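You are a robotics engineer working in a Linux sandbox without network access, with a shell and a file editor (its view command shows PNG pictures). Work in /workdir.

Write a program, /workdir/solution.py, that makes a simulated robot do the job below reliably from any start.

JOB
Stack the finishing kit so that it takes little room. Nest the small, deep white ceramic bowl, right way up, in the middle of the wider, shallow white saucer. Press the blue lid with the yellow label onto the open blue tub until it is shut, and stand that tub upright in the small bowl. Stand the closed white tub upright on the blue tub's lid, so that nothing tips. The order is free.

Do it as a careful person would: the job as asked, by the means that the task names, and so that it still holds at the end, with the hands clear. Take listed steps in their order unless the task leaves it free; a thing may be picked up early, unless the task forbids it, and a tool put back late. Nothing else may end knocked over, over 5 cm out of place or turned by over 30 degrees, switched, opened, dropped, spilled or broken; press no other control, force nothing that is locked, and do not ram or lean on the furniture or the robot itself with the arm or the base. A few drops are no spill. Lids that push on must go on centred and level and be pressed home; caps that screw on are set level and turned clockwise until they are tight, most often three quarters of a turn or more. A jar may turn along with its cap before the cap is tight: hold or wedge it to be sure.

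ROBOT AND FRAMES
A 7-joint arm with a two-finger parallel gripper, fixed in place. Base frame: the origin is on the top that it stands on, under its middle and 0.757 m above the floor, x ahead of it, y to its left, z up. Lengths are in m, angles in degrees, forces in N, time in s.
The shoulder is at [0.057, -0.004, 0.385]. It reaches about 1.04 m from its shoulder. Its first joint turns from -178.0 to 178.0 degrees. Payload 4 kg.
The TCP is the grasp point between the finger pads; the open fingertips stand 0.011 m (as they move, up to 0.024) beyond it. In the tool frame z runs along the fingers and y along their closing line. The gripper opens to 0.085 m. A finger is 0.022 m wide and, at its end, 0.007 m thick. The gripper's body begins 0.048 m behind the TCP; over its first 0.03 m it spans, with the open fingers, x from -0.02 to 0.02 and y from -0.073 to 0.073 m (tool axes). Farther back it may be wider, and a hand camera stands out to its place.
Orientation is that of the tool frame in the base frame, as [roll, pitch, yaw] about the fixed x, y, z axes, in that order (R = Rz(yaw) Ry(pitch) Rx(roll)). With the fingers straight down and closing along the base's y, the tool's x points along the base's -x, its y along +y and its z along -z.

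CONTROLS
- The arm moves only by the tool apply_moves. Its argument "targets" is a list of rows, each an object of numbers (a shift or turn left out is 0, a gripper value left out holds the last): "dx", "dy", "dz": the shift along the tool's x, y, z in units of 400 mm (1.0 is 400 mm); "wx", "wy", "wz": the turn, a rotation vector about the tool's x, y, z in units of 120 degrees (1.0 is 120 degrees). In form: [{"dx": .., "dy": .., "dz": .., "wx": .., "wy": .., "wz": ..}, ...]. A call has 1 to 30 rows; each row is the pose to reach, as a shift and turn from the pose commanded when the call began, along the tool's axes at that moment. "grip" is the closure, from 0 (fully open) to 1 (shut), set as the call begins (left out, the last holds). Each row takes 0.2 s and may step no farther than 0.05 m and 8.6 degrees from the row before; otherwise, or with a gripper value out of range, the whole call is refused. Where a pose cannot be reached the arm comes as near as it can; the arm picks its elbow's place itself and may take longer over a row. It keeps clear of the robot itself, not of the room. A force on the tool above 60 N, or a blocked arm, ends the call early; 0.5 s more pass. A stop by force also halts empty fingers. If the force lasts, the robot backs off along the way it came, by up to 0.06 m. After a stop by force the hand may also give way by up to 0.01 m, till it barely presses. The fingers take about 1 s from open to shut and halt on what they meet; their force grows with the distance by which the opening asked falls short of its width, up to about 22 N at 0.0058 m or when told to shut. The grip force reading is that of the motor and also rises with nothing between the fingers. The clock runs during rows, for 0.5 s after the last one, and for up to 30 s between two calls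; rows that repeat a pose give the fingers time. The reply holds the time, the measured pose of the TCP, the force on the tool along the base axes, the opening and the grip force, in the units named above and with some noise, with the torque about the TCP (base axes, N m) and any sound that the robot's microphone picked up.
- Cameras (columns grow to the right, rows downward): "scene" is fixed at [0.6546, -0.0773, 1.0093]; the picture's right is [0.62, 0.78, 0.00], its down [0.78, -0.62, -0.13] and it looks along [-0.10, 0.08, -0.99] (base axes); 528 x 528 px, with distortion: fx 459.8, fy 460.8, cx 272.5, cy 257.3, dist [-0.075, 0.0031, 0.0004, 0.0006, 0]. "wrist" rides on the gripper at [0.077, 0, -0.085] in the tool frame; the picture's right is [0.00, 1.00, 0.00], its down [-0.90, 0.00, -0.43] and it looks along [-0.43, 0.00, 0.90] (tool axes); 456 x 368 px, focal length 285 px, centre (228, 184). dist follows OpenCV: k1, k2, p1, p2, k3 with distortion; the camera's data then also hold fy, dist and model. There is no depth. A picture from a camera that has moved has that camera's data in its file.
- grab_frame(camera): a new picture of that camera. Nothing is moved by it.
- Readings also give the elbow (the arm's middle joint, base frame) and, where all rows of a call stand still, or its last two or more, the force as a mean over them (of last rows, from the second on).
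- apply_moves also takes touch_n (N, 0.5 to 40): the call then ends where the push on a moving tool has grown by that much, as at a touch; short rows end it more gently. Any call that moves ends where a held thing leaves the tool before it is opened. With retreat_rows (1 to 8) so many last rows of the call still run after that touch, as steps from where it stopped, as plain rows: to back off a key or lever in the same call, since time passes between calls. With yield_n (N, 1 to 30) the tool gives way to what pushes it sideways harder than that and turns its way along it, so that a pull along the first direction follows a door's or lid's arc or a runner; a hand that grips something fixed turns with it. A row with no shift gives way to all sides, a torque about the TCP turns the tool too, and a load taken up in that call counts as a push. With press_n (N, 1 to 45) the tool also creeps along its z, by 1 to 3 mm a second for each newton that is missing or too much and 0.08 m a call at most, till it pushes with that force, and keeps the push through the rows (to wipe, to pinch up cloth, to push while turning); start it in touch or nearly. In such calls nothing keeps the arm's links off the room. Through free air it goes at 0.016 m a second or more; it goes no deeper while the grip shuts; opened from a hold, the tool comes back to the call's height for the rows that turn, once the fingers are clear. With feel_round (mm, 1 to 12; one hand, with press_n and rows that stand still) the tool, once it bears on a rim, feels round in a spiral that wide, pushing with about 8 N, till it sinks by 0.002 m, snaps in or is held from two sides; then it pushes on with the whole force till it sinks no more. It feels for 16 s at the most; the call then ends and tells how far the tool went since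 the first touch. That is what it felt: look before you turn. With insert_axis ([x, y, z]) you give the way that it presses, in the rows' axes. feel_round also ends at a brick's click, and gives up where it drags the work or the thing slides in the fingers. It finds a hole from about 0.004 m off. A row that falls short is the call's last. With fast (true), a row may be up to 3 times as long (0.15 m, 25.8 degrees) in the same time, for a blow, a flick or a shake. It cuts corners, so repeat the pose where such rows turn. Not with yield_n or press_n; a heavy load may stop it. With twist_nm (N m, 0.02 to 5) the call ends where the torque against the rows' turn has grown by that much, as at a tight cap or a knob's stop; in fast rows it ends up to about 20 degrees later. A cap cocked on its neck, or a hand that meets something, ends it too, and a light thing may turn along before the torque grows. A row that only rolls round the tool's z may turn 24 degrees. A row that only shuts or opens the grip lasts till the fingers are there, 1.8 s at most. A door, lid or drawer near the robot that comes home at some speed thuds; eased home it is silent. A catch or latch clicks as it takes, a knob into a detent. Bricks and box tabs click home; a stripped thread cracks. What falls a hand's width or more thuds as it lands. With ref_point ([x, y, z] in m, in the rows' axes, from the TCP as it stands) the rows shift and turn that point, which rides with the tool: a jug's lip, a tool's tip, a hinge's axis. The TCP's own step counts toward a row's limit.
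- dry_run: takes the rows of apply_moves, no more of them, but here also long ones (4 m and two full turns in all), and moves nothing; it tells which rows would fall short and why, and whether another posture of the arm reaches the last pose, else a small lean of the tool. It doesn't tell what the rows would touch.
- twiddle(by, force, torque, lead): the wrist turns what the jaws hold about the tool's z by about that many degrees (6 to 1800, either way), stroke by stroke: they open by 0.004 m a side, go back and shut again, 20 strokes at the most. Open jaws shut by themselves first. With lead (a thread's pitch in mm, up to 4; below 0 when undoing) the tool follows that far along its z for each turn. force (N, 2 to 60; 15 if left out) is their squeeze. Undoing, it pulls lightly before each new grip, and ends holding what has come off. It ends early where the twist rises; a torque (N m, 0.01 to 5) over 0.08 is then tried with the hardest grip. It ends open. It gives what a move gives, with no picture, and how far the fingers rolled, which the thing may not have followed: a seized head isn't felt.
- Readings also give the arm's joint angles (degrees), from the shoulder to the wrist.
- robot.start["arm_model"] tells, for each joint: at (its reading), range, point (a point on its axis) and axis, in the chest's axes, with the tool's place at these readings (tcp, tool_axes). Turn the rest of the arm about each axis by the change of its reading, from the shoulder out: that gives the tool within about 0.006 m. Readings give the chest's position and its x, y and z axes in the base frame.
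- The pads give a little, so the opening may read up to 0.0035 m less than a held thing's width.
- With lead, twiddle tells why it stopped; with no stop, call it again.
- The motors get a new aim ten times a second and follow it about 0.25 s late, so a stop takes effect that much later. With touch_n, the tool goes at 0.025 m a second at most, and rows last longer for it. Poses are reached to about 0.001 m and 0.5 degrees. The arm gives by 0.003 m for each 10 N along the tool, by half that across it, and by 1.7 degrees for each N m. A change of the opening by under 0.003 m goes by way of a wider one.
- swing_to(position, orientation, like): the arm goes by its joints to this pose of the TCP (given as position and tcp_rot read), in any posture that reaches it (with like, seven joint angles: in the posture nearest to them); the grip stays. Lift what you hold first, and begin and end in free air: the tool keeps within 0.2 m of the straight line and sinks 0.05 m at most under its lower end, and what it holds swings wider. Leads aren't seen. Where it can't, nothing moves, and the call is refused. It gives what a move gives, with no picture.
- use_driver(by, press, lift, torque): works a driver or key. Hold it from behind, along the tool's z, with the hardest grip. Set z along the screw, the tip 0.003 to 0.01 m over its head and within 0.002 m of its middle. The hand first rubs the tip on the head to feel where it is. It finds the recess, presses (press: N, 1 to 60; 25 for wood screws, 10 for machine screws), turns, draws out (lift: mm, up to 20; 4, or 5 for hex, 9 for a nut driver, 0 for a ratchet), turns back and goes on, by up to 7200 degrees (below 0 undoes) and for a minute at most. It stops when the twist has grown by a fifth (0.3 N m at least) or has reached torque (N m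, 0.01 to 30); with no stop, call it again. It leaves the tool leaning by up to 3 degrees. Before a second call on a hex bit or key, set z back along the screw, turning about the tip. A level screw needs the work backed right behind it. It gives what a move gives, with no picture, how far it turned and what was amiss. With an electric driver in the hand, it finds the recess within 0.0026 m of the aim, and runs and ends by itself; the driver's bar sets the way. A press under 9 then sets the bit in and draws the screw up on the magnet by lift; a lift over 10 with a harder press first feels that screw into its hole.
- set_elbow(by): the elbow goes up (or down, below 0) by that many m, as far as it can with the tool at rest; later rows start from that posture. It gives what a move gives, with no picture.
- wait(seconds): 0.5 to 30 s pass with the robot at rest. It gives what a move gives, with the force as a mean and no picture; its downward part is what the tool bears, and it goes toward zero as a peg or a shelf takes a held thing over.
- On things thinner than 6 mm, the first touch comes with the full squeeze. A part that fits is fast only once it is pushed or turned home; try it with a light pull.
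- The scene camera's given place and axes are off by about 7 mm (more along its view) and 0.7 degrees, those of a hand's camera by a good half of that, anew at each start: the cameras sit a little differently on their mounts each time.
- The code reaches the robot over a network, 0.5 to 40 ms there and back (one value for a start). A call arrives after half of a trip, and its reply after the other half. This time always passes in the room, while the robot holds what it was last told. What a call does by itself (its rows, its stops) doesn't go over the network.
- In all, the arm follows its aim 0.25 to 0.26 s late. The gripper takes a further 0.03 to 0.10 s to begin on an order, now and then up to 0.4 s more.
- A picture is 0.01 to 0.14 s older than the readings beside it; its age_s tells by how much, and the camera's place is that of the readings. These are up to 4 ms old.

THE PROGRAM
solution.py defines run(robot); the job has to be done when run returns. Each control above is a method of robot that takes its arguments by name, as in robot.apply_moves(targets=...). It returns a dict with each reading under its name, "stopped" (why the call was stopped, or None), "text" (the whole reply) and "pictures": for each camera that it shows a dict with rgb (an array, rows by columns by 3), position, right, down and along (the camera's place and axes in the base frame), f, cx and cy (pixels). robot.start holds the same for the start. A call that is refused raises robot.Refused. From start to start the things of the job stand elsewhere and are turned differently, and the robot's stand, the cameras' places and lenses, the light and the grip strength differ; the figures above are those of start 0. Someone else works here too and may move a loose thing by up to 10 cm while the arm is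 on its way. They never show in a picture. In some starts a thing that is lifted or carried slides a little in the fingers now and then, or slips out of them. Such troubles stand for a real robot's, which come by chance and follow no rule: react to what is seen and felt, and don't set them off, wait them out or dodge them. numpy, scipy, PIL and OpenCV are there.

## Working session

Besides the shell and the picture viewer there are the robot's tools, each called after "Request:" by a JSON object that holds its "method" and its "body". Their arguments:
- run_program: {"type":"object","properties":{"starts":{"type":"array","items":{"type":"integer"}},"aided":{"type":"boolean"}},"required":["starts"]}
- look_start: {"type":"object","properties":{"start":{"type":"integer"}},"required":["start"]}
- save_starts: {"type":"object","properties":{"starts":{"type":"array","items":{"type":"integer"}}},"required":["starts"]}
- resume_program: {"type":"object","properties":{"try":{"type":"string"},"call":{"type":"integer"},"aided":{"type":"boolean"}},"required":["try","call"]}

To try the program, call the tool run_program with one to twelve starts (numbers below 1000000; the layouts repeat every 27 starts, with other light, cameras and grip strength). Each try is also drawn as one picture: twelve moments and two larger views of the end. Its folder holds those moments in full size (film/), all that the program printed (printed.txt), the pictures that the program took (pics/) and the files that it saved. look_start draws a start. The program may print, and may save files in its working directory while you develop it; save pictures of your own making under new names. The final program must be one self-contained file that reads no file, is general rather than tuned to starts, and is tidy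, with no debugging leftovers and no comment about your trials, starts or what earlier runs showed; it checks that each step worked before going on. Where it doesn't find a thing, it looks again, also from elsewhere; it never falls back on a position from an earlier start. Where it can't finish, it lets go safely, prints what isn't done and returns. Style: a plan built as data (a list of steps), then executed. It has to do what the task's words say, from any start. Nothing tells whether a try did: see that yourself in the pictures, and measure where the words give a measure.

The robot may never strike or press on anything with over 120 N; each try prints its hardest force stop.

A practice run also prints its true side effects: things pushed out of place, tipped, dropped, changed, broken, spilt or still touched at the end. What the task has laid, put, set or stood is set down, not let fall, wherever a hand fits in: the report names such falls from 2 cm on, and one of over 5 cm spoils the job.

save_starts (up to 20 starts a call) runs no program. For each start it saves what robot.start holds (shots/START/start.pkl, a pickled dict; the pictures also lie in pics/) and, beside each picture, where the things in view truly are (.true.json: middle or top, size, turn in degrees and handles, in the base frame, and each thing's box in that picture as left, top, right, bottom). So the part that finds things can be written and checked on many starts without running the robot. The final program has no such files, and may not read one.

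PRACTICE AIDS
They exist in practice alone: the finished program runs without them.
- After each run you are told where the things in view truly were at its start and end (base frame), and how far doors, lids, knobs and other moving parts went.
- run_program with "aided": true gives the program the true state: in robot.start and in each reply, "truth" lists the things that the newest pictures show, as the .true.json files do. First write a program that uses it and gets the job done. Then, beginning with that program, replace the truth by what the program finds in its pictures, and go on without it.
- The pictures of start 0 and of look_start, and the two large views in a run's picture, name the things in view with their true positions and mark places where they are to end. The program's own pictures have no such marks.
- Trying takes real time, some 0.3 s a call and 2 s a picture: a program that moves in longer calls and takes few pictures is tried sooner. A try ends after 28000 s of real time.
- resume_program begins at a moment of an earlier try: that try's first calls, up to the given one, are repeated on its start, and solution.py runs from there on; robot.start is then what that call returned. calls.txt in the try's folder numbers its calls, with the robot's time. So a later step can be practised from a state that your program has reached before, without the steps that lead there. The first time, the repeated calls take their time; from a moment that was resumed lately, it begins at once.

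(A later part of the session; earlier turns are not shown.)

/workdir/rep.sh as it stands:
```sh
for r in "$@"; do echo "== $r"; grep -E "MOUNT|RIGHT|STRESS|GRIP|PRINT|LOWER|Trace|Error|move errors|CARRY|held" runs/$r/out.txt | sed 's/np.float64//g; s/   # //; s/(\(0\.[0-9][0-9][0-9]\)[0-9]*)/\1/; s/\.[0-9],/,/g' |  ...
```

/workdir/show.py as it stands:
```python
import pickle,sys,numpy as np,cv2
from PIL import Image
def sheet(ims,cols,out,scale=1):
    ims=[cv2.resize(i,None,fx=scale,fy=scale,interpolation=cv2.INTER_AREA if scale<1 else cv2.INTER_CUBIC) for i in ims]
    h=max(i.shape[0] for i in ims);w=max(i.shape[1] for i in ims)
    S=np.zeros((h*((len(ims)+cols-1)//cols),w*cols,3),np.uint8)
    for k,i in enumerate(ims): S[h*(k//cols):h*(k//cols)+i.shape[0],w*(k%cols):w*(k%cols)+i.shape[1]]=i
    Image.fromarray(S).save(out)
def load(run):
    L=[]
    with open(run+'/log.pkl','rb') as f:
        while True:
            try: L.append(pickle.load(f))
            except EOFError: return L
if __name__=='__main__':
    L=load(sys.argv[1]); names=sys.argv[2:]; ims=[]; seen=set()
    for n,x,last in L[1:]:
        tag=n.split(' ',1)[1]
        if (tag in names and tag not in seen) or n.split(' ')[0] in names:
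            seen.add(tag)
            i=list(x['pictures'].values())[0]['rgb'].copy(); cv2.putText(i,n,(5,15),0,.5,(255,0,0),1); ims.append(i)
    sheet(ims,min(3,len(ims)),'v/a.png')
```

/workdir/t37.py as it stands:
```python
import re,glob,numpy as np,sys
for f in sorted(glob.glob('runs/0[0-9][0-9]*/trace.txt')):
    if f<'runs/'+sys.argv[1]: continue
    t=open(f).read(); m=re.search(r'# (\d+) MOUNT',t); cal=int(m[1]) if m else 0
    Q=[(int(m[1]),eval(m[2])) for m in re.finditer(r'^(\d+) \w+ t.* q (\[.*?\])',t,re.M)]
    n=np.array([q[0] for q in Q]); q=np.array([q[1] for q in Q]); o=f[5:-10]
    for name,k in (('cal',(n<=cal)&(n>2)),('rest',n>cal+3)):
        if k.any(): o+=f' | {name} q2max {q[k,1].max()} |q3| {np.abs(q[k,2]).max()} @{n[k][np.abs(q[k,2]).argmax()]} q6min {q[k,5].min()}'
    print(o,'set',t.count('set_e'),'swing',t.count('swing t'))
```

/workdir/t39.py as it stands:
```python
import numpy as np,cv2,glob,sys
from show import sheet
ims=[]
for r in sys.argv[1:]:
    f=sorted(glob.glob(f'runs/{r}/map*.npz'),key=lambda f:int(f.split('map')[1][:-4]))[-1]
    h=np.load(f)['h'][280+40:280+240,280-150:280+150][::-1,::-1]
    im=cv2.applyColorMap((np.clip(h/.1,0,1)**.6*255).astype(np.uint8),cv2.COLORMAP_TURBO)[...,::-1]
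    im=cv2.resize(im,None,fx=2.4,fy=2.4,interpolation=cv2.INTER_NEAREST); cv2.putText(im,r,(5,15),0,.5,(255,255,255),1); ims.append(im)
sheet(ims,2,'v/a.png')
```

```bash
cd /workdir && python3 t37.py 029; grep -hE "GRIP|PRINT|CARRY" runs/029_start*/out.txt -H | sed 's/np.float64//g; s/runs.//; s/.out.txt: *#//; s/\.[0-9],/,/g' | cut -c1-140; python3 t39.py 029_start242 029_start223 029_start69 029_start218
```

```text
029_start218 | cal q2max 71 |q3| 46 @26 q6min 26 | rest q2max 87 |q3| 46 @205 q6min -3 set 1 swing 1
029_start223 | cal q2max 71 |q3| 44 @25 q6min 27 | rest q2max 89 |q3| 19 @204 q6min -9 set 1 swing 1
029_start242 | cal q2max 72 |q3| 48 @26 q6min 27 | rest q2max 84 |q3| 34 @204 q6min 7 set 1 swing 1
029_start69 | cal q2max 67 |q3| 51 @20 q6min 22 | rest q2max 89 |q3| 54 @244 q6min -70 set 0 swing 2
029_start218 61 GRIP small bowl lean 33 swing 10 [[0.07, 52.01], [0.03, 15.37]]
029_start218 78 CARRY z [61, 62, 62, 61, 65, 61, 64, 65, 58, 65, 77, 79, 83, 84.3] bend 120.6
029_start218 84 CARRY z [97, 97, 92.7] bend 0.0
029_start218 115 GRIP blue lid lean 0 swing 70 [[0.95, 103.15], [0, 38.42]]
029_start218 126 CARRY z [39, 38, 36, 35, 36, 40, 53.9] bend 19.2
029_start218 131 CARRY z [58, 58, 57.0] bend 0.0
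029_start218 136 CARRY z [59, 58, 57.2] bend 0.0
029_start218 161 GRIP shut blue tub lean 6 swing 70 [[0, 108.34], [0, 15.48]]
029_start218 173 CARRY z [74, 62, 57, 57, 55, 53, 53, 64, 84, 89.1] bend -41.4
029_start218 203 GRIP white tub lean 33 swing -70 [[1.88, -63.68], [0, 15.47]]
029_start218 218 CARRY z [79, 81, 81, 81, 80, 62, 76, 94, 98.1] bend 56.3
029_start223 60 GRIP small bowl lean 27 swing 10 [[0.07, 49.4], [0.07, 27.24]]
029_start223 76 CARRY z [84, 88, 80, 81, 65, 66, 66, 64, 60, 72, 83, 84.4] bend -99.4
029_start223 109 GRIP blue lid lean 0 swing 0 [[0, 32.93], [0, 53.03]]
029_start223 122 CARRY z [35, 33, 34, 45, 46, 46, 45, 53, 54.1] bend 0.0
029_start223 151 GRIP shut blue tub lean 30 swing 0 [[0, 53.05], [0, 17.32]]
029_start223 171 CARRY z [59, 62, 63, 63, 64, 63, 64, 51, 53, 59, 59, 52, 52, 51, 63, 83, 88.2] bend -70.8
029_start223 201 GRIP white tub lean 33 swing 20 [[3.95, 26.15], [0, 17.38]]
029_start223 214 CARRY z [83, 80, 78, 67, 55, 85, 99.4] bend 50.7
029_start242 61 GRIP small bowl lean 33 swing -10 [[0.07, 26.45], [0.03, 19.27]]
029_start242 78 CARRY z [80, 72, 68, 68, 68, 62, 73, 84, 93, 86.2] bend -39.8
029_start242 110 GRIP blue lid lean 0 swing 0 [[0, 33.05], [0, 55.64]]
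029_start242 123 CARRY z [34, 36, 36, 46, 46, 48, 50, 51, 55, 64.8] bend 0.0
029_start242 152 GRIP shut blue tub lean 24 swing -20 [[0.22, 35.66], [0, 19.28]]
029_start242 172 CARRY z [70, 71, 71, 83, 83, 70, 57, 53, 53, 53, 53, 53, 52, 63, 89, 91.4] bend -0.0
029_start242 202 GRIP white tub lean 24 swing -70 [[1.12, -63.82], [0, 19.3]]
029_start242 217 CARRY z [87, 89, 89, 76, 57, 56, 56, 80, 95.5] bend 77.9
029_start69 53 GRIP small bowl lean 42 swing 30 [[0.33, 21.04], [0.03, -23.88]]
029_start69 66 PRINT Trying again: a move ended early (stopped in row 6: the held thing left the tool; the commanded pose is now the measure
029_start69 93 GRIP small bowl lean 21 swing 0 [[0.31, -14.68], [0.03, -29.63]]
029_start69 108 CARRY z [76, 78, 64, 76, 81, 84, 85, 81, 84.3] bend 0.0
029_start69 139 GRIP blue lid lean 0 swing 0 [[0, -23.79], [0, -0.91]]
029_start69 152 CARRY z [34, 34, 34, 43, 45, 49, 51, 51, 52.2] bend 0.0
029_start69 180 GRIP shut blue tub lean 0 swing 0 [[0, -0.92], [0.05, -29.63]]
029_start69 192 CARRY z [59, 61, 62, 63, 63, 63, 60, 53, 50, 65, 87, 90.1] bend -48.3
029_start69 222 GRIP white tub lean 42 swing 20 [[7.55, -29.7], [0, -29.64]]
029_start69 236 CARRY z [90, 92, 73, 59, 59, 59, 58, 61, 89, 93.3] bend 79.6
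```

View /workdir/v/a.png

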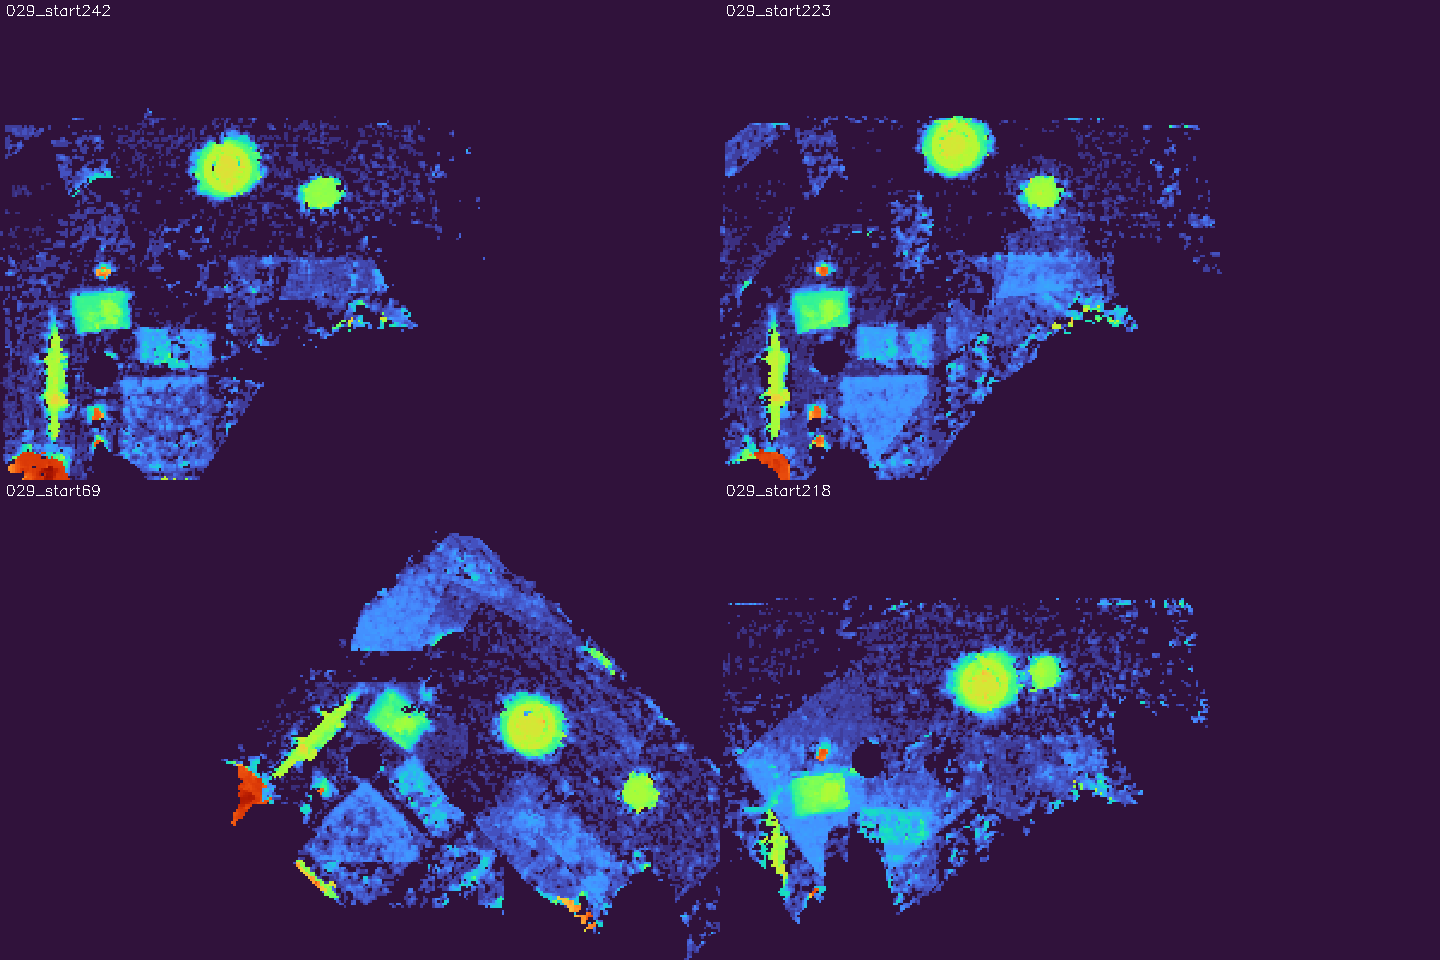

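```bash
cd /workdir && ls && cat mk.sh && wc -l src/* core.py && cat core.py | sed -n 1,520p
```

```text
base.py
base2.py
core.py
data.py
e1.py
e2.py
e3.py
e4.py
e5.py
e6.py
ed.py
exlib.py
exlib2.py
kin.py
lib.py
maps.py
mk.sh
pics
rep.sh
runs
shots
show.py
solution.py
src
src_v1
src_v2
src_v3
start0
t1.py
t10.py
t11.py
t12.py
t13.py
t14.py
t15.py
t16.py
t17.py
t18.py
t19.py
t2.py
t20.py
t21.py
t22.py
t23.py
t24.py
t25.py
t26.py
t27.py
t28.py
t29.py
t3.py
t30.py
t31.py
t32.py
t33.py
t34.py
t35.py
t36.py
t37.py
t38.py
t39.py
t4.py
t5.py
t6.py
t7.py
t8.py
t9.py
v
vis0.py
cat src/a_head.py src/b0_parts.py src/b1_hand.py src/b2_vision.py src/b3_*.py src/c_arm.py src/d_*.py > core.py; cat core.py src/dev.py > solution.py
    84 src/a_head.py
    65 src/b0_parts.py
    72 src/b1_hand.py
   279 src/b2_vision.py
    92 src/b3_relief.py
   172 src/c_arm.py
   146 src/d_0_lookout.py
   260 src/d_1_handler.py
   105 src/d_2_plan.py
    78 src/dev.py
  1275 core.py
  2628 total
"""Stacks the finishing kit: bowl in saucer, lid on blue tub, blue tub in bowl, white tub on top.

Lengths are in m, angles in degrees and forces in N, in the robot's base frame unless said otherwise.
"""
import contextlib
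import itertools
from dataclasses import dataclass, replace

import cv2
import numpy as np
from scipy import ndimage
from scipy.optimize import least_squares
from scipy.spatial.transform import Rotation

UP = np.array([0.0, 0.0, 1.0])
AROUND = np.array([[np.cos(a), np.sin(a), 0.0] for a in np.radians(np.arange(0, 360, 5))])


class Setback(Exception):
    """A step went wrong in a way that a fresh attempt may put right."""


class Impasse(Exception):
    """The job cannot go on."""


# ---------------------------------------------------------------- geometry

def turn(axis, degrees):
    return Rotation.from_euler(axis, degrees, degrees=True).as_matrix()


def unit(vector):
    return vector / np.linalg.norm(vector)


def apart(a, b):
    """Level distance between two points."""
    return float(np.hypot(a[0] - b[0], a[1] - b[1]))


def heading_of(vector):
    return float(np.degrees(np.arctan2(vector[1], vector[0])))


class Pose:
    """A frame: its origin p and its axes as the columns of R."""

    def __init__(self, p, R=np.eye(3)):
        self.p, self.R = np.array(p, float), np.array(R, float)

    def __matmul__(self, other):
        return Pose(self.carry(other.p), self.R @ other.R)

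    def carry(self, points):
        return points @ self.R.T + self.p

    def inverse(self):
        return Pose(-self.R.T @ self.p, self.R.T)

    def shifted(self, shift):
        return Pose(self.p + shift, self.R)

    def nudged(self, change):
        """This frame shifted by change[:3] and turned by the rotation vector change[3:], in its own axes."""
        return self @ Pose(change[:3], Rotation.from_rotvec(change[3:]).as_matrix())

    def headed(self, heading):
        """This frame turned about its own z until its x points toward that heading."""
        z = self.R[:, 2]
        y = unit(np.cross(z, turn("z", heading)[:, 0]))
        return Pose(self.p, np.column_stack([np.cross(y, z), y, z]))

    def twist_to(self, other):
        return Rotation.from_matrix(self.R.T @ other.R).as_rotvec(degrees=True)

    def toward(self, other, share):
        twist = Rotation.from_rotvec(share * self.twist_to(other), degrees=True)
        return Pose(self.p + share * (other.p - self.p), self.R @ twist.as_matrix())

    @property
    def tilt(self):
        return float(np.degrees(np.arccos(np.clip(self.R[2, 2], -1, 1))))


# ---------------------------------------------------------------- the parts of the kit

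# Shades are mixes of a pixel's (lightness, blue over red, green over red), as logarithms relative to the bench's wood.
WHITE, BLUE = (1.0, 0.5, 0.0), (0.0, 1.0, 0.0)
# Hues are its (blue over green, green over red) in the same terms.
CHINA, IVORY, YELLOW, AMBER, NAVY = (0.33, 0.24), (0.28, 0.21), (-0.16, 0.12), (-0.19, -0.12), (0.70, 0.50)


@dataclass(frozen=True)
class Edge:
    """The outline of a ring (one height) or of a drum (its bottom and top), and how a shade steps outward over it."""
    radius: float
    heights: tuple
    shade: tuple
    step: float
    wall: int = 0  # +1 or -1: an outer or inner wall of the same colour hides a ring where that wall is in view

    @property
    def points(self):
        return np.vstack([self.radius * AROUND + height * UP for height in self.heights])


@dataclass(frozen=True)
class Part:
    """A round part of the kit. Its own frame stands in the middle of its foot."""
    name: str
    radius: float
    height: float
    edges: tuple  # the first one is used in the search
    face: tuple  # the hue that shows within that edge
    body: tuple = ()  # the drum under its lid, which shows well only when it is toppled
    skin: tuple = ()  # the hue that it then shows

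    @property
    def hull(self):
        return np.vstack([self.radius * AROUND[::3], self.radius * AROUND[::3] + self.height * UP])

    @property
    def drums(self):
        return [edge for edge in self.edges + self.body if len(edge.heights) == 2]

    def middle(self, pose):
        return pose.carry(self.height / 2 * UP)

    def lowest(self, pose):
        return float(pose.carry(np.vstack([0 * UP] + [drum.points for drum in self.drums]))[:, 2].min())


def lid_edges(foot):
    """The rim of the yellow label and the outline of the blue lid, with the lid's foot at that height."""
    return Edge(0.0175, (foot + 0.0094,), BLUE, 0.60), Edge(0.0233, (foot, foot + 0.008), BLUE, -0.45)


SAUCER = Part("saucer", 0.055, 0.024, (Edge(0.0545, (0.024,), WHITE, -0.35),), CHINA)
BOWL = Part("small bowl", 0.0425, 0.030, (Edge(0.0426, (0.0293,), WHITE, -0.30),), CHINA)
OPEN_TUB = Part("open blue tub", 0.020, 0.021,
                (Edge(0.0182, (0.0205,), BLUE, 0.30, -1), Edge(0.0203, (0.0205,), BLUE, -0.25, +1)), AMBER)
LID = Part("blue lid", 0.024, 0.010, lid_edges(0.0), YELLOW, skin=NAVY)
SHUT_TUB = Part("shut blue tub", 0.024, 0.025, lid_edges(0.015), YELLOW,
                body=(Edge(0.020, (0.001, 0.015), BLUE, -0.45),), skin=NAVY)
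WHITE_TUB = Part("white tub", 0.024, 0.031, (Edge(0.0234, (0.021, 0.029), WHITE, -0.40),), IVORY,
                 body=(Edge(0.020, (0.001, 0.021), WHITE, -0.40),), skin=IVORY)
KIT = (LID, OPEN_TUB, BOWL, SAUCER, WHITE_TUB)


# ---------------------------------------------------------------- the hand

FULL_OPENING = 0.0852
CAMERA = Pose([0.077, 0.0, -0.085], turn("y", -25.5) @ turn("z", 90))


def hand_axes(heading, lean):
    """Fingers down, leaning toward the heading, with the camera on the upper side."""
    return turn("z", heading) @ turn("y", -lean) @ turn("x", 180)


def fingertip(opening):
    """How far the fingertips stand beyond the TCP; they swing on links as they close."""
    return np.sqrt(0.05715 ** 2 - (opening / 2 - 0.006) ** 2) - 0.0328


def hand_boxes(opening):
    """The hand as boxes in the tool frame, each as its x, y and z range; the fingers come first."""
    tip, pad = fingertip(opening), opening / 2
    finger = [((-0.011, 0.011), (pad, pad + 0.007), (tip - 0.038, tip)),
              ((-0.011, 0.011), (pad, pad + 0.014), (tip - 0.040, tip - 0.007)),
              ((-0.019, 0.019), (pad, pad + 0.020), (tip - 0.056, tip - 0.038)),
              ((-0.016, 0.016), (pad, pad + 0.034), (tip - 0.075, tip - 0.046))]
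    mirrored = [(x, (-y[1], -y[0]), z) for x, y, z in finger]
    body = [((-0.020, 0.020), (-0.072, 0.072), (-0.095, -0.055)),
            ((-0.056, -0.030), (-0.024, 0.024), (-0.122, -0.084)),
            ((0.060, 0.099), (-0.016, 0.016), (-0.120, -0.084)),
            ((-0.038, 0.038), (-0.038, 0.038), (-0.150, -0.104)),
            ((-0.046, 0.080), (-0.050, 0.050), (-0.175, -0.137)),
            ((-0.046, 0.046), (-0.046, 0.046), (-0.330, -0.175))]
    return finger + mirrored + body


def hand_points(opening):
    """Points along the edges of the hand's boxes."""
    points = []
    for box in hand_boxes(opening):
        for axis in range(3):
            spans = list(box)
            spans[axis] = np.linspace(*box[axis], 2 + int(np.ptp(box[axis]) / 0.012))
            points += itertools.product(*spans)
    return np.array(points)


@dataclass(frozen=True)
class Grip:
    """How the pads take hold of a part: across its middle, or on a rim whose wall slopes outward."""
    depth: float  # how far they reach below its top
    band: float  # the height of the band that they bear on
    width: float  # the opening when it is held
    wide: float  # the opening with which they come
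    rim: float = 0.0
    slope: float = 0.0
    sway: float = 1.0  # by how many degrees it may be expected to tilt between the pads

    @property
    def slippage(self):
        """How freely a held part may seem to slide and tilt; it slides down far sooner than aside."""
        return dict(drift=0.0003 * self.sway, play=0.004, lean=self.sway, blur=0)

    def poses(self, part, lean):
        """The tool's poses in the part's own frame that centre the pads on it at that lean."""
        axes, tip = hand_axes(0, lean), fingertip(self.width)
        across, along = np.meshgrid(np.linspace(-0.011, 0.011, 45), np.linspace(tip - 0.0375, tip, 76))
        pad = np.outer(across, axes[:, 0]) + np.outer(along, axes[:, 2])
        top = pad[:, 2].min() + self.depth
        bearing = pad[(pad[:, 2] < top) & (pad[:, 2] > top - self.band)]
        tool = Pose([-bearing[:, 0].mean(), 0, -top], axes)
        return [Pose([0, side * self.rim, part.height], turn("x", -side * self.slope)) @ tool
                for side in ((1, -1) if self.rim else (1,))]


# ---------------------------------------------------------------- pictures

def colour_logs(rgb):
    red, green, blue = np.log(rgb.astype(np.float32) + 6).transpose(2, 0, 1)
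    return np.dstack([(red + green + blue) / 3, blue - red, green - red])


def wood_colour(rgb):
    """The commonest colour that is warm enough to be the bench's wood, and the share of the picture that has it."""
    logs = colour_logs(rgb)[::2, ::2].reshape(-1, 3)
    warm = logs[(logs[:, 0] > 3.5) & (np.abs(logs[:, 1] + 0.75) < 0.37) & (np.abs(logs[:, 2] + 0.29) < 0.13)]
    if len(warm) == 0:
        return np.array([4.5, -0.7, -0.27]), 0.0
    return np.median(warm, axis=0), len(warm) / len(logs)


class Picture:
    """One picture with its camera, and a mask of what the hand hides in it."""

    def __init__(self, data, wood, mount=np.zeros(6)):
        self.wood, self.colours = wood, (colour_logs(data["rgb"]) - wood).astype(np.float32)
        axes = Rotation.from_matrix(np.column_stack([data["right"], data["down"], data["along"]]))
        self.nominal = Pose(data["position"], axes.as_matrix())
        self.camera = self.nominal.nudged(mount)
        self.focal = np.array([data["f"], data.get("fy", data["f"])])
        self.middle = np.array([data["cx"], data["cy"]]) - 0.5
        self.distortion = data.get("dist", np.zeros(5))
        self.clear = np.ones(self.colours.shape[:2], np.float32)

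    def project(self, points, camera=None):
        local = (camera or self.camera).inverse().carry(points)
        depth = np.maximum(local[..., 2], 0.005)
        x, y = np.clip(local[..., 0] / depth, -1.8, 1.8), np.clip(local[..., 1] / depth, -1.8, 1.8)
        k1, k2, p1, p2, k3 = self.distortion
        rr = x * x + y * y
        gain = np.maximum(1 + rr * (k1 + rr * (k2 + rr * k3)), 0.7)
        bent = [x * gain + 2 * p1 * x * y + p2 * (rr + 2 * x * x), y * gain + 2 * p2 * x * y + p1 * (rr + 2 * y * y)]
        return np.stack(bent, axis=-1) * self.focal + self.middle

    def hide(self, points):
        """Masks the convex body that these points span."""
        hull = cv2.convexHull(np.round(self.project(points)).astype(np.int32))
        cv2.fillConvexPoly(self.clear, hull, 0)

    def hide_fingers(self, tool, opening):
        for box in hand_boxes(opening)[:8]:
            self.hide(tool.carry(np.array(list(itertools.product(*box)))))
        self.clear[-14:] = 0  # the palm

    def sample(self, pixels):
        """The colours at a grid of pixels, and which of them are in clear view."""
        pixels = pixels.astype(np.float32)
        colours = cv2.remap(self.colours, pixels, None, cv2.INTER_CUBIC, borderMode=cv2.BORDER_REPLICATE)
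        return colours, cv2.remap(self.clear, pixels, None, cv2.INTER_LINEAR) > 0.99

    def grain(self, height):
        """The length that a pixel spans on a level plane at that height."""
        return (self.camera.p[2] - height) / max(-self.camera.R[2, 2], 0.6) / self.focal[0]

    def level_grid(self, height, cell, heading=0.0):
        """A square grid on a level plane, around the place where the camera's axis meets it."""
        axis = self.camera.R[:, 2]
        middle = self.camera.p + axis * (self.camera.p[2] - height) / max(-axis[2], 0.6)
        half = 0.55 * len(self.clear[0]) * self.grain(height)
        u, v = np.meshgrid(*[np.arange(-half, half, cell)] * 2)
        return np.dstack([u, v, 0 * u]) @ turn("z", heading).T + [middle[0], middle[1], height]


# ---------------------------------------------------------------- finding and measuring round parts

TOPPLED = 25  # the tilt from which a part has to be turned upright before it can be used


@dataclass
class Sighting:
    """Where a part was seen, and how much of its edge bore that out."""
    pose: Pose
    support: float  # the share of the edge in view that was found
    in_view: float  # the share of the edge that was in view


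def ring_match(shade, seen, radius):
    """For each cell, how much of a circle of that radius around it has the shade stepping outward by one."""
    shade = cv2.GaussianBlur(shade, (0, 0), 0.6)
    slope_x, slope_y = (cv2.Sobel(shade, cv2.CV_32F, *order, scale=0.4) for order in ((1, 0), (0, 1)))
    found, in_view = np.zeros_like(shade), np.zeros_like(shade)
    for x, y, _ in AROUND[::2]:
        step = np.clip(x * slope_x + y * slope_y - 0.7 * np.abs(x * slope_y - y * slope_x), 0, 1) * seen
        shift = np.float32([[1, 0, -x * radius], [0, 1, -y * radius]])
        found += cv2.warpAffine(step, shift, shade.shape[::-1])
        in_view += cv2.warpAffine(seen, shift, shade.shape[::-1])
    return found / np.maximum(in_view, 0.6 * len(AROUND[::2]))


def hue_match(colours, wood, hue, latitude=1.0):
    """For each cell, how like a hue its colour is; glare clips the red, so bright things may look greener."""
    lightness, blue, green = colours.transpose(2, 0, 1)
    glare = np.clip(0.5 * (lightness + wood[0] - 4.9), 0, 0.15)
    greener = green - hue[1] - np.clip(green - hue[1], 0, glare)
    return np.exp(-np.maximum(np.hypot((blue - green - hue[0]) / 0.14, greener / 0.06) / latitude - 1, 0))


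def candidates(picture, part, foot_height):
    """The likeliest places of an upright part in a picture, as (score, foot), the best first."""
    edge = part.edges[0]
    radius, rise = edge.radius, edge.heights[-1]
    if picture.camera.p[2] < foot_height + rise + 0.04:
        return []
    cell = max(picture.grain(foot_height + rise), radius / 22)
    grid = picture.level_grid(foot_height + rise, cell)
    colours, clear = picture.sample(picture.project(grid))
    seen = cv2.erode(clear.astype(np.float32), np.ones((3, 3)))
    size = (2 * int(0.55 * radius / cell) + 1,) * 2
    faces = cv2.blur(colours * seen[..., None], size) / (cv2.blur(seen, size)[..., None] + 1e-3)
    score = ring_match(colours @ np.float32(edge.shade) / edge.step, seen, radius / cell)
    score *= hue_match(faces, picture.wood, part.face)
    peaks = np.argwhere((score == ndimage.maximum_filter(score, size)) & (score > 0.2))
    ranked = sorted(peaks, key=lambda peak: -score[tuple(peak)])[:3]
    return [(float(score[tuple(peak)]), grid[tuple(peak)] - rise * UP) for peak in ranked]


def blocked(drum, points, eye):
    """Which of the lines of sight through some points pass through a drum as well."""
    rays = points - eye
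    ends = np.sort([(height - eye[2]) / (rays[:, 2] + 1e-9) for height in drum.heights], axis=0)
    nearest = np.clip(-rays[:, :2] @ eye[:2] / np.sum(rays[:, :2] ** 2, axis=1), *ends)
    return np.linalg.norm(eye[:2] + nearest[:, None] * rays[:, :2], axis=1) < drum.radius + 0.0005


def outline(part, edge, eye):
    """The points of an edge that show to an eye, and the edge's direction at each, all in the part's own frame."""
    points, along = edge.points, np.tile(np.cross(UP, AROUND), (len(edge.heights), 1))
    facing = AROUND @ eye - edge.radius
    if len(edge.heights) == 1:
        shows = (edge.wall * facing < 0.1 * eye[2]) & (unit(eye - edge.heights[0] * UP)[2] > 0.3)
        return points[shows], along[shows]
    bottom, top = edge.heights
    shows = np.r_[(facing > 0) != (eye[2] < bottom), (facing > 0) != (eye[2] > top)]
    flanks = [edge.radius * outward + height * UP for outward in AROUND[(facing > 0) != np.roll(facing > 0, 1)]
              for height in np.arange(bottom + 0.001, top, 0.002) if abs(unit(eye)[2]) < 0.8]
    points, along = np.vstack([points[shows], *flanks]), np.vstack([along[shows], *[UP] * len(flanks)])
    for other in part.drums:
        if other is not edge:
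            clear = ~blocked(other, points, eye)
            points, along = points[clear], along[clear]
    return points, along


def trace(picture, part, pose, reach):
    """Looks for a part's edges within reach (pixels) of where the pose puts them.

    Gives, for each spot found, its point on the part, its pixel, the pixel direction across the edge and the edge's
    number, and then how many spots were in view and how many were looked for.
    """
    spots, in_view, wanted = [np.zeros((0, 8))], 0, 0
    offsets = np.arange(-reach - 1, reach + 1.01, 0.25)
    for number, edge in enumerate(part.edges + (part.body if pose.tilt > TOPPLED else ())):
        points, along = outline(part, edge, pose.inverse().carry(picture.camera.p))
        if len(points) == 0:
            continue
        pixels, middle = (picture.project(pose.carry(where)) for where in (points, np.mean(edge.heights) * UP))
        across = (picture.project(pose.carry(points + 1e-4 * along)) - pixels) @ [[0, 1], [-1, 0]]
        across /= np.copysign(np.linalg.norm(across, axis=1), np.sum(across * (pixels - middle), axis=1))[:, None]
        colours, clear = picture.sample(pixels[:, None] + offsets[:, None] * across[:, None])
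        shade = colours @ np.float32(edge.shade) / edge.step
        steps = ndimage.gaussian_filter1d(shade[:, 8:] - shade[:, :-8], 1.5, axis=1)
        best = np.argmax(np.minimum(steps, 1.5 + 0.2 * steps) - 0.3 * (offsets[4:-4] / reach) ** 2, axis=1)
        best = np.clip(best, 1, steps.shape[1] - 2)
        before, peak, after = (steps[np.arange(len(best)), best + k] for k in (-1, 0, 1))
        fine = np.clip(0.5 * (after - before) / np.maximum(2 * peak - before - after, 1e-6), -3, 3)
        place = pixels + (offsets[4:-4][best] + 0.25 * fine)[:, None] * across
        visible = clear[:, len(offsets) // 2 - 6:len(offsets) // 2 + 7].all(axis=1)
        found = visible & (peak > 0.3) & (np.abs(fine) < 3)
        spots.append(np.column_stack([points, place, across, np.full(len(points), number)])[found])
        in_view, wanted = in_view + visible.sum(), wanted + len(points)
    return np.vstack(spots), in_view, max(wanted, 1)


def misses(picture, spots, pose, swells, camera=None):
    """By how many pixels a pose misses each traced spot, if blur shifts each edge by its swell."""
    offsets = picture.project(pose.carry(spots[:, :3]), camera) - spots[:, 3:5]
    return np.sum(offsets * spots[:, 5:7], axis=1) + swells[spots[:, 7].astype(int)]


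def soften(missed):
    """Lessens the weight of spots that were traced on something else."""
    return 0.5 * np.arcsinh(missed / 0.5)


def measure(pictures, part, guess, drift=0.05, play=0.0, lean=0.0, blur=0.3):
    """Fits a part's edges in some pictures.

    Drift, play and lean tell how unsure its place, height and tilt are, and blur by how many pixels edges may swell.
    """
    spread = np.array([drift, drift, play, np.radians(lean), np.radians(lean)]) + 1e-5

    def posed(values):
        return guess.nudged(np.r_[values[:5] * spread, 0])

    def missed(values):
        pose, swells = posed(values), 4 * blur * np.tanh(values[5:] / 4)
        return [misses(picture, spots, pose, swells) for picture, (spots, _, _) in zip(pictures, traces)]

    def errors(values):
        return np.r_[soften(np.concatenate(missed(values))), values]

    values = np.zeros(5 + len(part.edges + part.body))
    for reach in (6, 3, 2):
        traces = [trace(picture, part, posed(values), reach) for picture in pictures]
        values = least_squares(errors, values, x_scale="jac", max_nfev=30).x
    shares = [(np.sum(np.abs(miss) < 0.6 + 0.0004 / picture.grain(guess.p[2])) / max(in_view, 1), in_view / wanted)
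              for picture, miss, (_, in_view, wanted) in zip(pictures, missed(values), traces)]
    return Sighting(posed(values), *np.min(shares, axis=0))


def search(picture, part, foot_heights):
    """First guesses at the pose of an upright part that may stand anywhere in a picture, at one of those heights."""
    for height in dict.fromkeys(foot_heights):
        yield from (Pose(foot) for score, foot in candidates(picture, part, height)[:2] if score > 0.35)


def tipped(part, guess):
    """Guesses with the part tipped to each side about the middle of its top."""
    top = Pose(part.height * UP)
    return [guess @ top.nudged(np.r_[0, 0, 0, np.radians(22) * axis]) @ top.inverse() for axis in AROUND[::12]]


def toppled(picture, part, level):
    """Guesses at the pose of a part that may lie any way up, from how its outline would fit the patches of its hues."""
    cell, middle = 0.002, part.height / 2 * UP
    grid = picture.level_grid(level + part.height, cell)
    colours, clear = picture.sample(picture.project(grid))
    like = np.maximum(hue_match(colours, picture.wood, part.skin, 1.8), hue_match(colours, picture.wood, part.face))

    def placed(tilt, heading):
        axes, inside = turn("z", heading) @ turn("y", tilt), np.zeros((41, 41), np.float32)
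        for drum in part.drums:
            shadow = ((drum.points - middle) @ axes.T)[:, :2] / cell + 20
            cv2.fillConvexPoly(inside, cv2.convexHull(np.round(shadow).astype(np.int32)), 1)
        around = cv2.dilate(inside, np.ones((5, 5))) - inside
        score = cv2.filter2D(like * clear, -1, inside / inside.sum() - around / around.sum())
        return score.max(), Pose(grid.reshape(-1, 3)[score.argmax()] - axes @ middle, axes)

    for tilt in (180, 80, 45, 130):
        fits = [placed(tilt, heading) for heading in range(0, 360, 20 if tilt < 180 else 360)]
        yield from (pose for score, pose in sorted(fits, key=lambda fit: -fit[0])[:4] if score > 0.3)


def sight(pictures, part, guesses, floor=-np.inf, **unsure):
    """The best fit of a part above some floor that any of the guesses leads to, or an empty sighting."""
    best = Sighting(None, 0.5, 1.0)
    for guess in guesses:
        sighting = measure(pictures, part, guess, **unsure)
        if sighting.in_view > 0.33 and sighting.support > best.support and part.lowest(sighting.pose) > floor:
            best = sighting
        if best.support > 0.9:
            break
    return best


def fit_mount(pictures, part, poses):
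    """Finds how the hand camera truly sits, from pictures of one upright part with its pose as seen in each.

    Gives the camera's shift and turn on its mount, the part's foot, and the worst picture's miss in pixels.
    """
    traces = [trace(picture, part, pose, 3)[0] for picture, pose in zip(pictures, poses)]
    spread = np.array([0.004, 0.004, 0.006] + [0.007] * 3)

    def missed(values):
        return [misses(picture, spots, Pose(values[6:9]), swells, picture.nominal.nudged(values[:6]))
                for picture, spots, swells in zip(pictures, traces, values[9:].reshape(len(pictures), -1))]

    def errors(values):
        return np.r_[soften(np.concatenate(missed(values))), values[:6] / spread, values[9:] / 0.3]

    start = np.r_[np.zeros(6), poses[0].p, np.zeros(len(pictures) * len(part.edges))]
    values = least_squares(errors, start, x_scale="jac").x
    return values[:6], values[6:9], max(np.median(np.abs(miss)) for miss in missed(values))


# ---------------------------------------------------------------- what stands on the bench

def line_up(left, right, mask):
    """The right view, shifted up or down by the bit of a pixel that lets the bench's grain meet in both."""
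    slopes = np.column_stack([cv2.Sobel(left, cv2.CV_32F, *order, scale=0.125)[mask] for order in ((1, 0), (0, 1))])
    shift = np.zeros(2)

    def shifted(x, y):
        return cv2.warpAffine(right, np.float32([[1, 0, x], [0, 1, y]]), right.shape[::-1], flags=cv2.INTER_CUBIC)

    for _ in range(4):
        change = (shifted(*shift) - left)[mask]
        weighted = slopes.T / (1 + (change / 8) ** 2) / (1 + np.sum(slopes ** 2, axis=1) / 200)
        shift += np.linalg.solve(weighted @ slopes + np.eye(2), weighted @ change)
    return shifted(0, np.clip(shift[1], -1, 1))


def texture(picture, grid):
```

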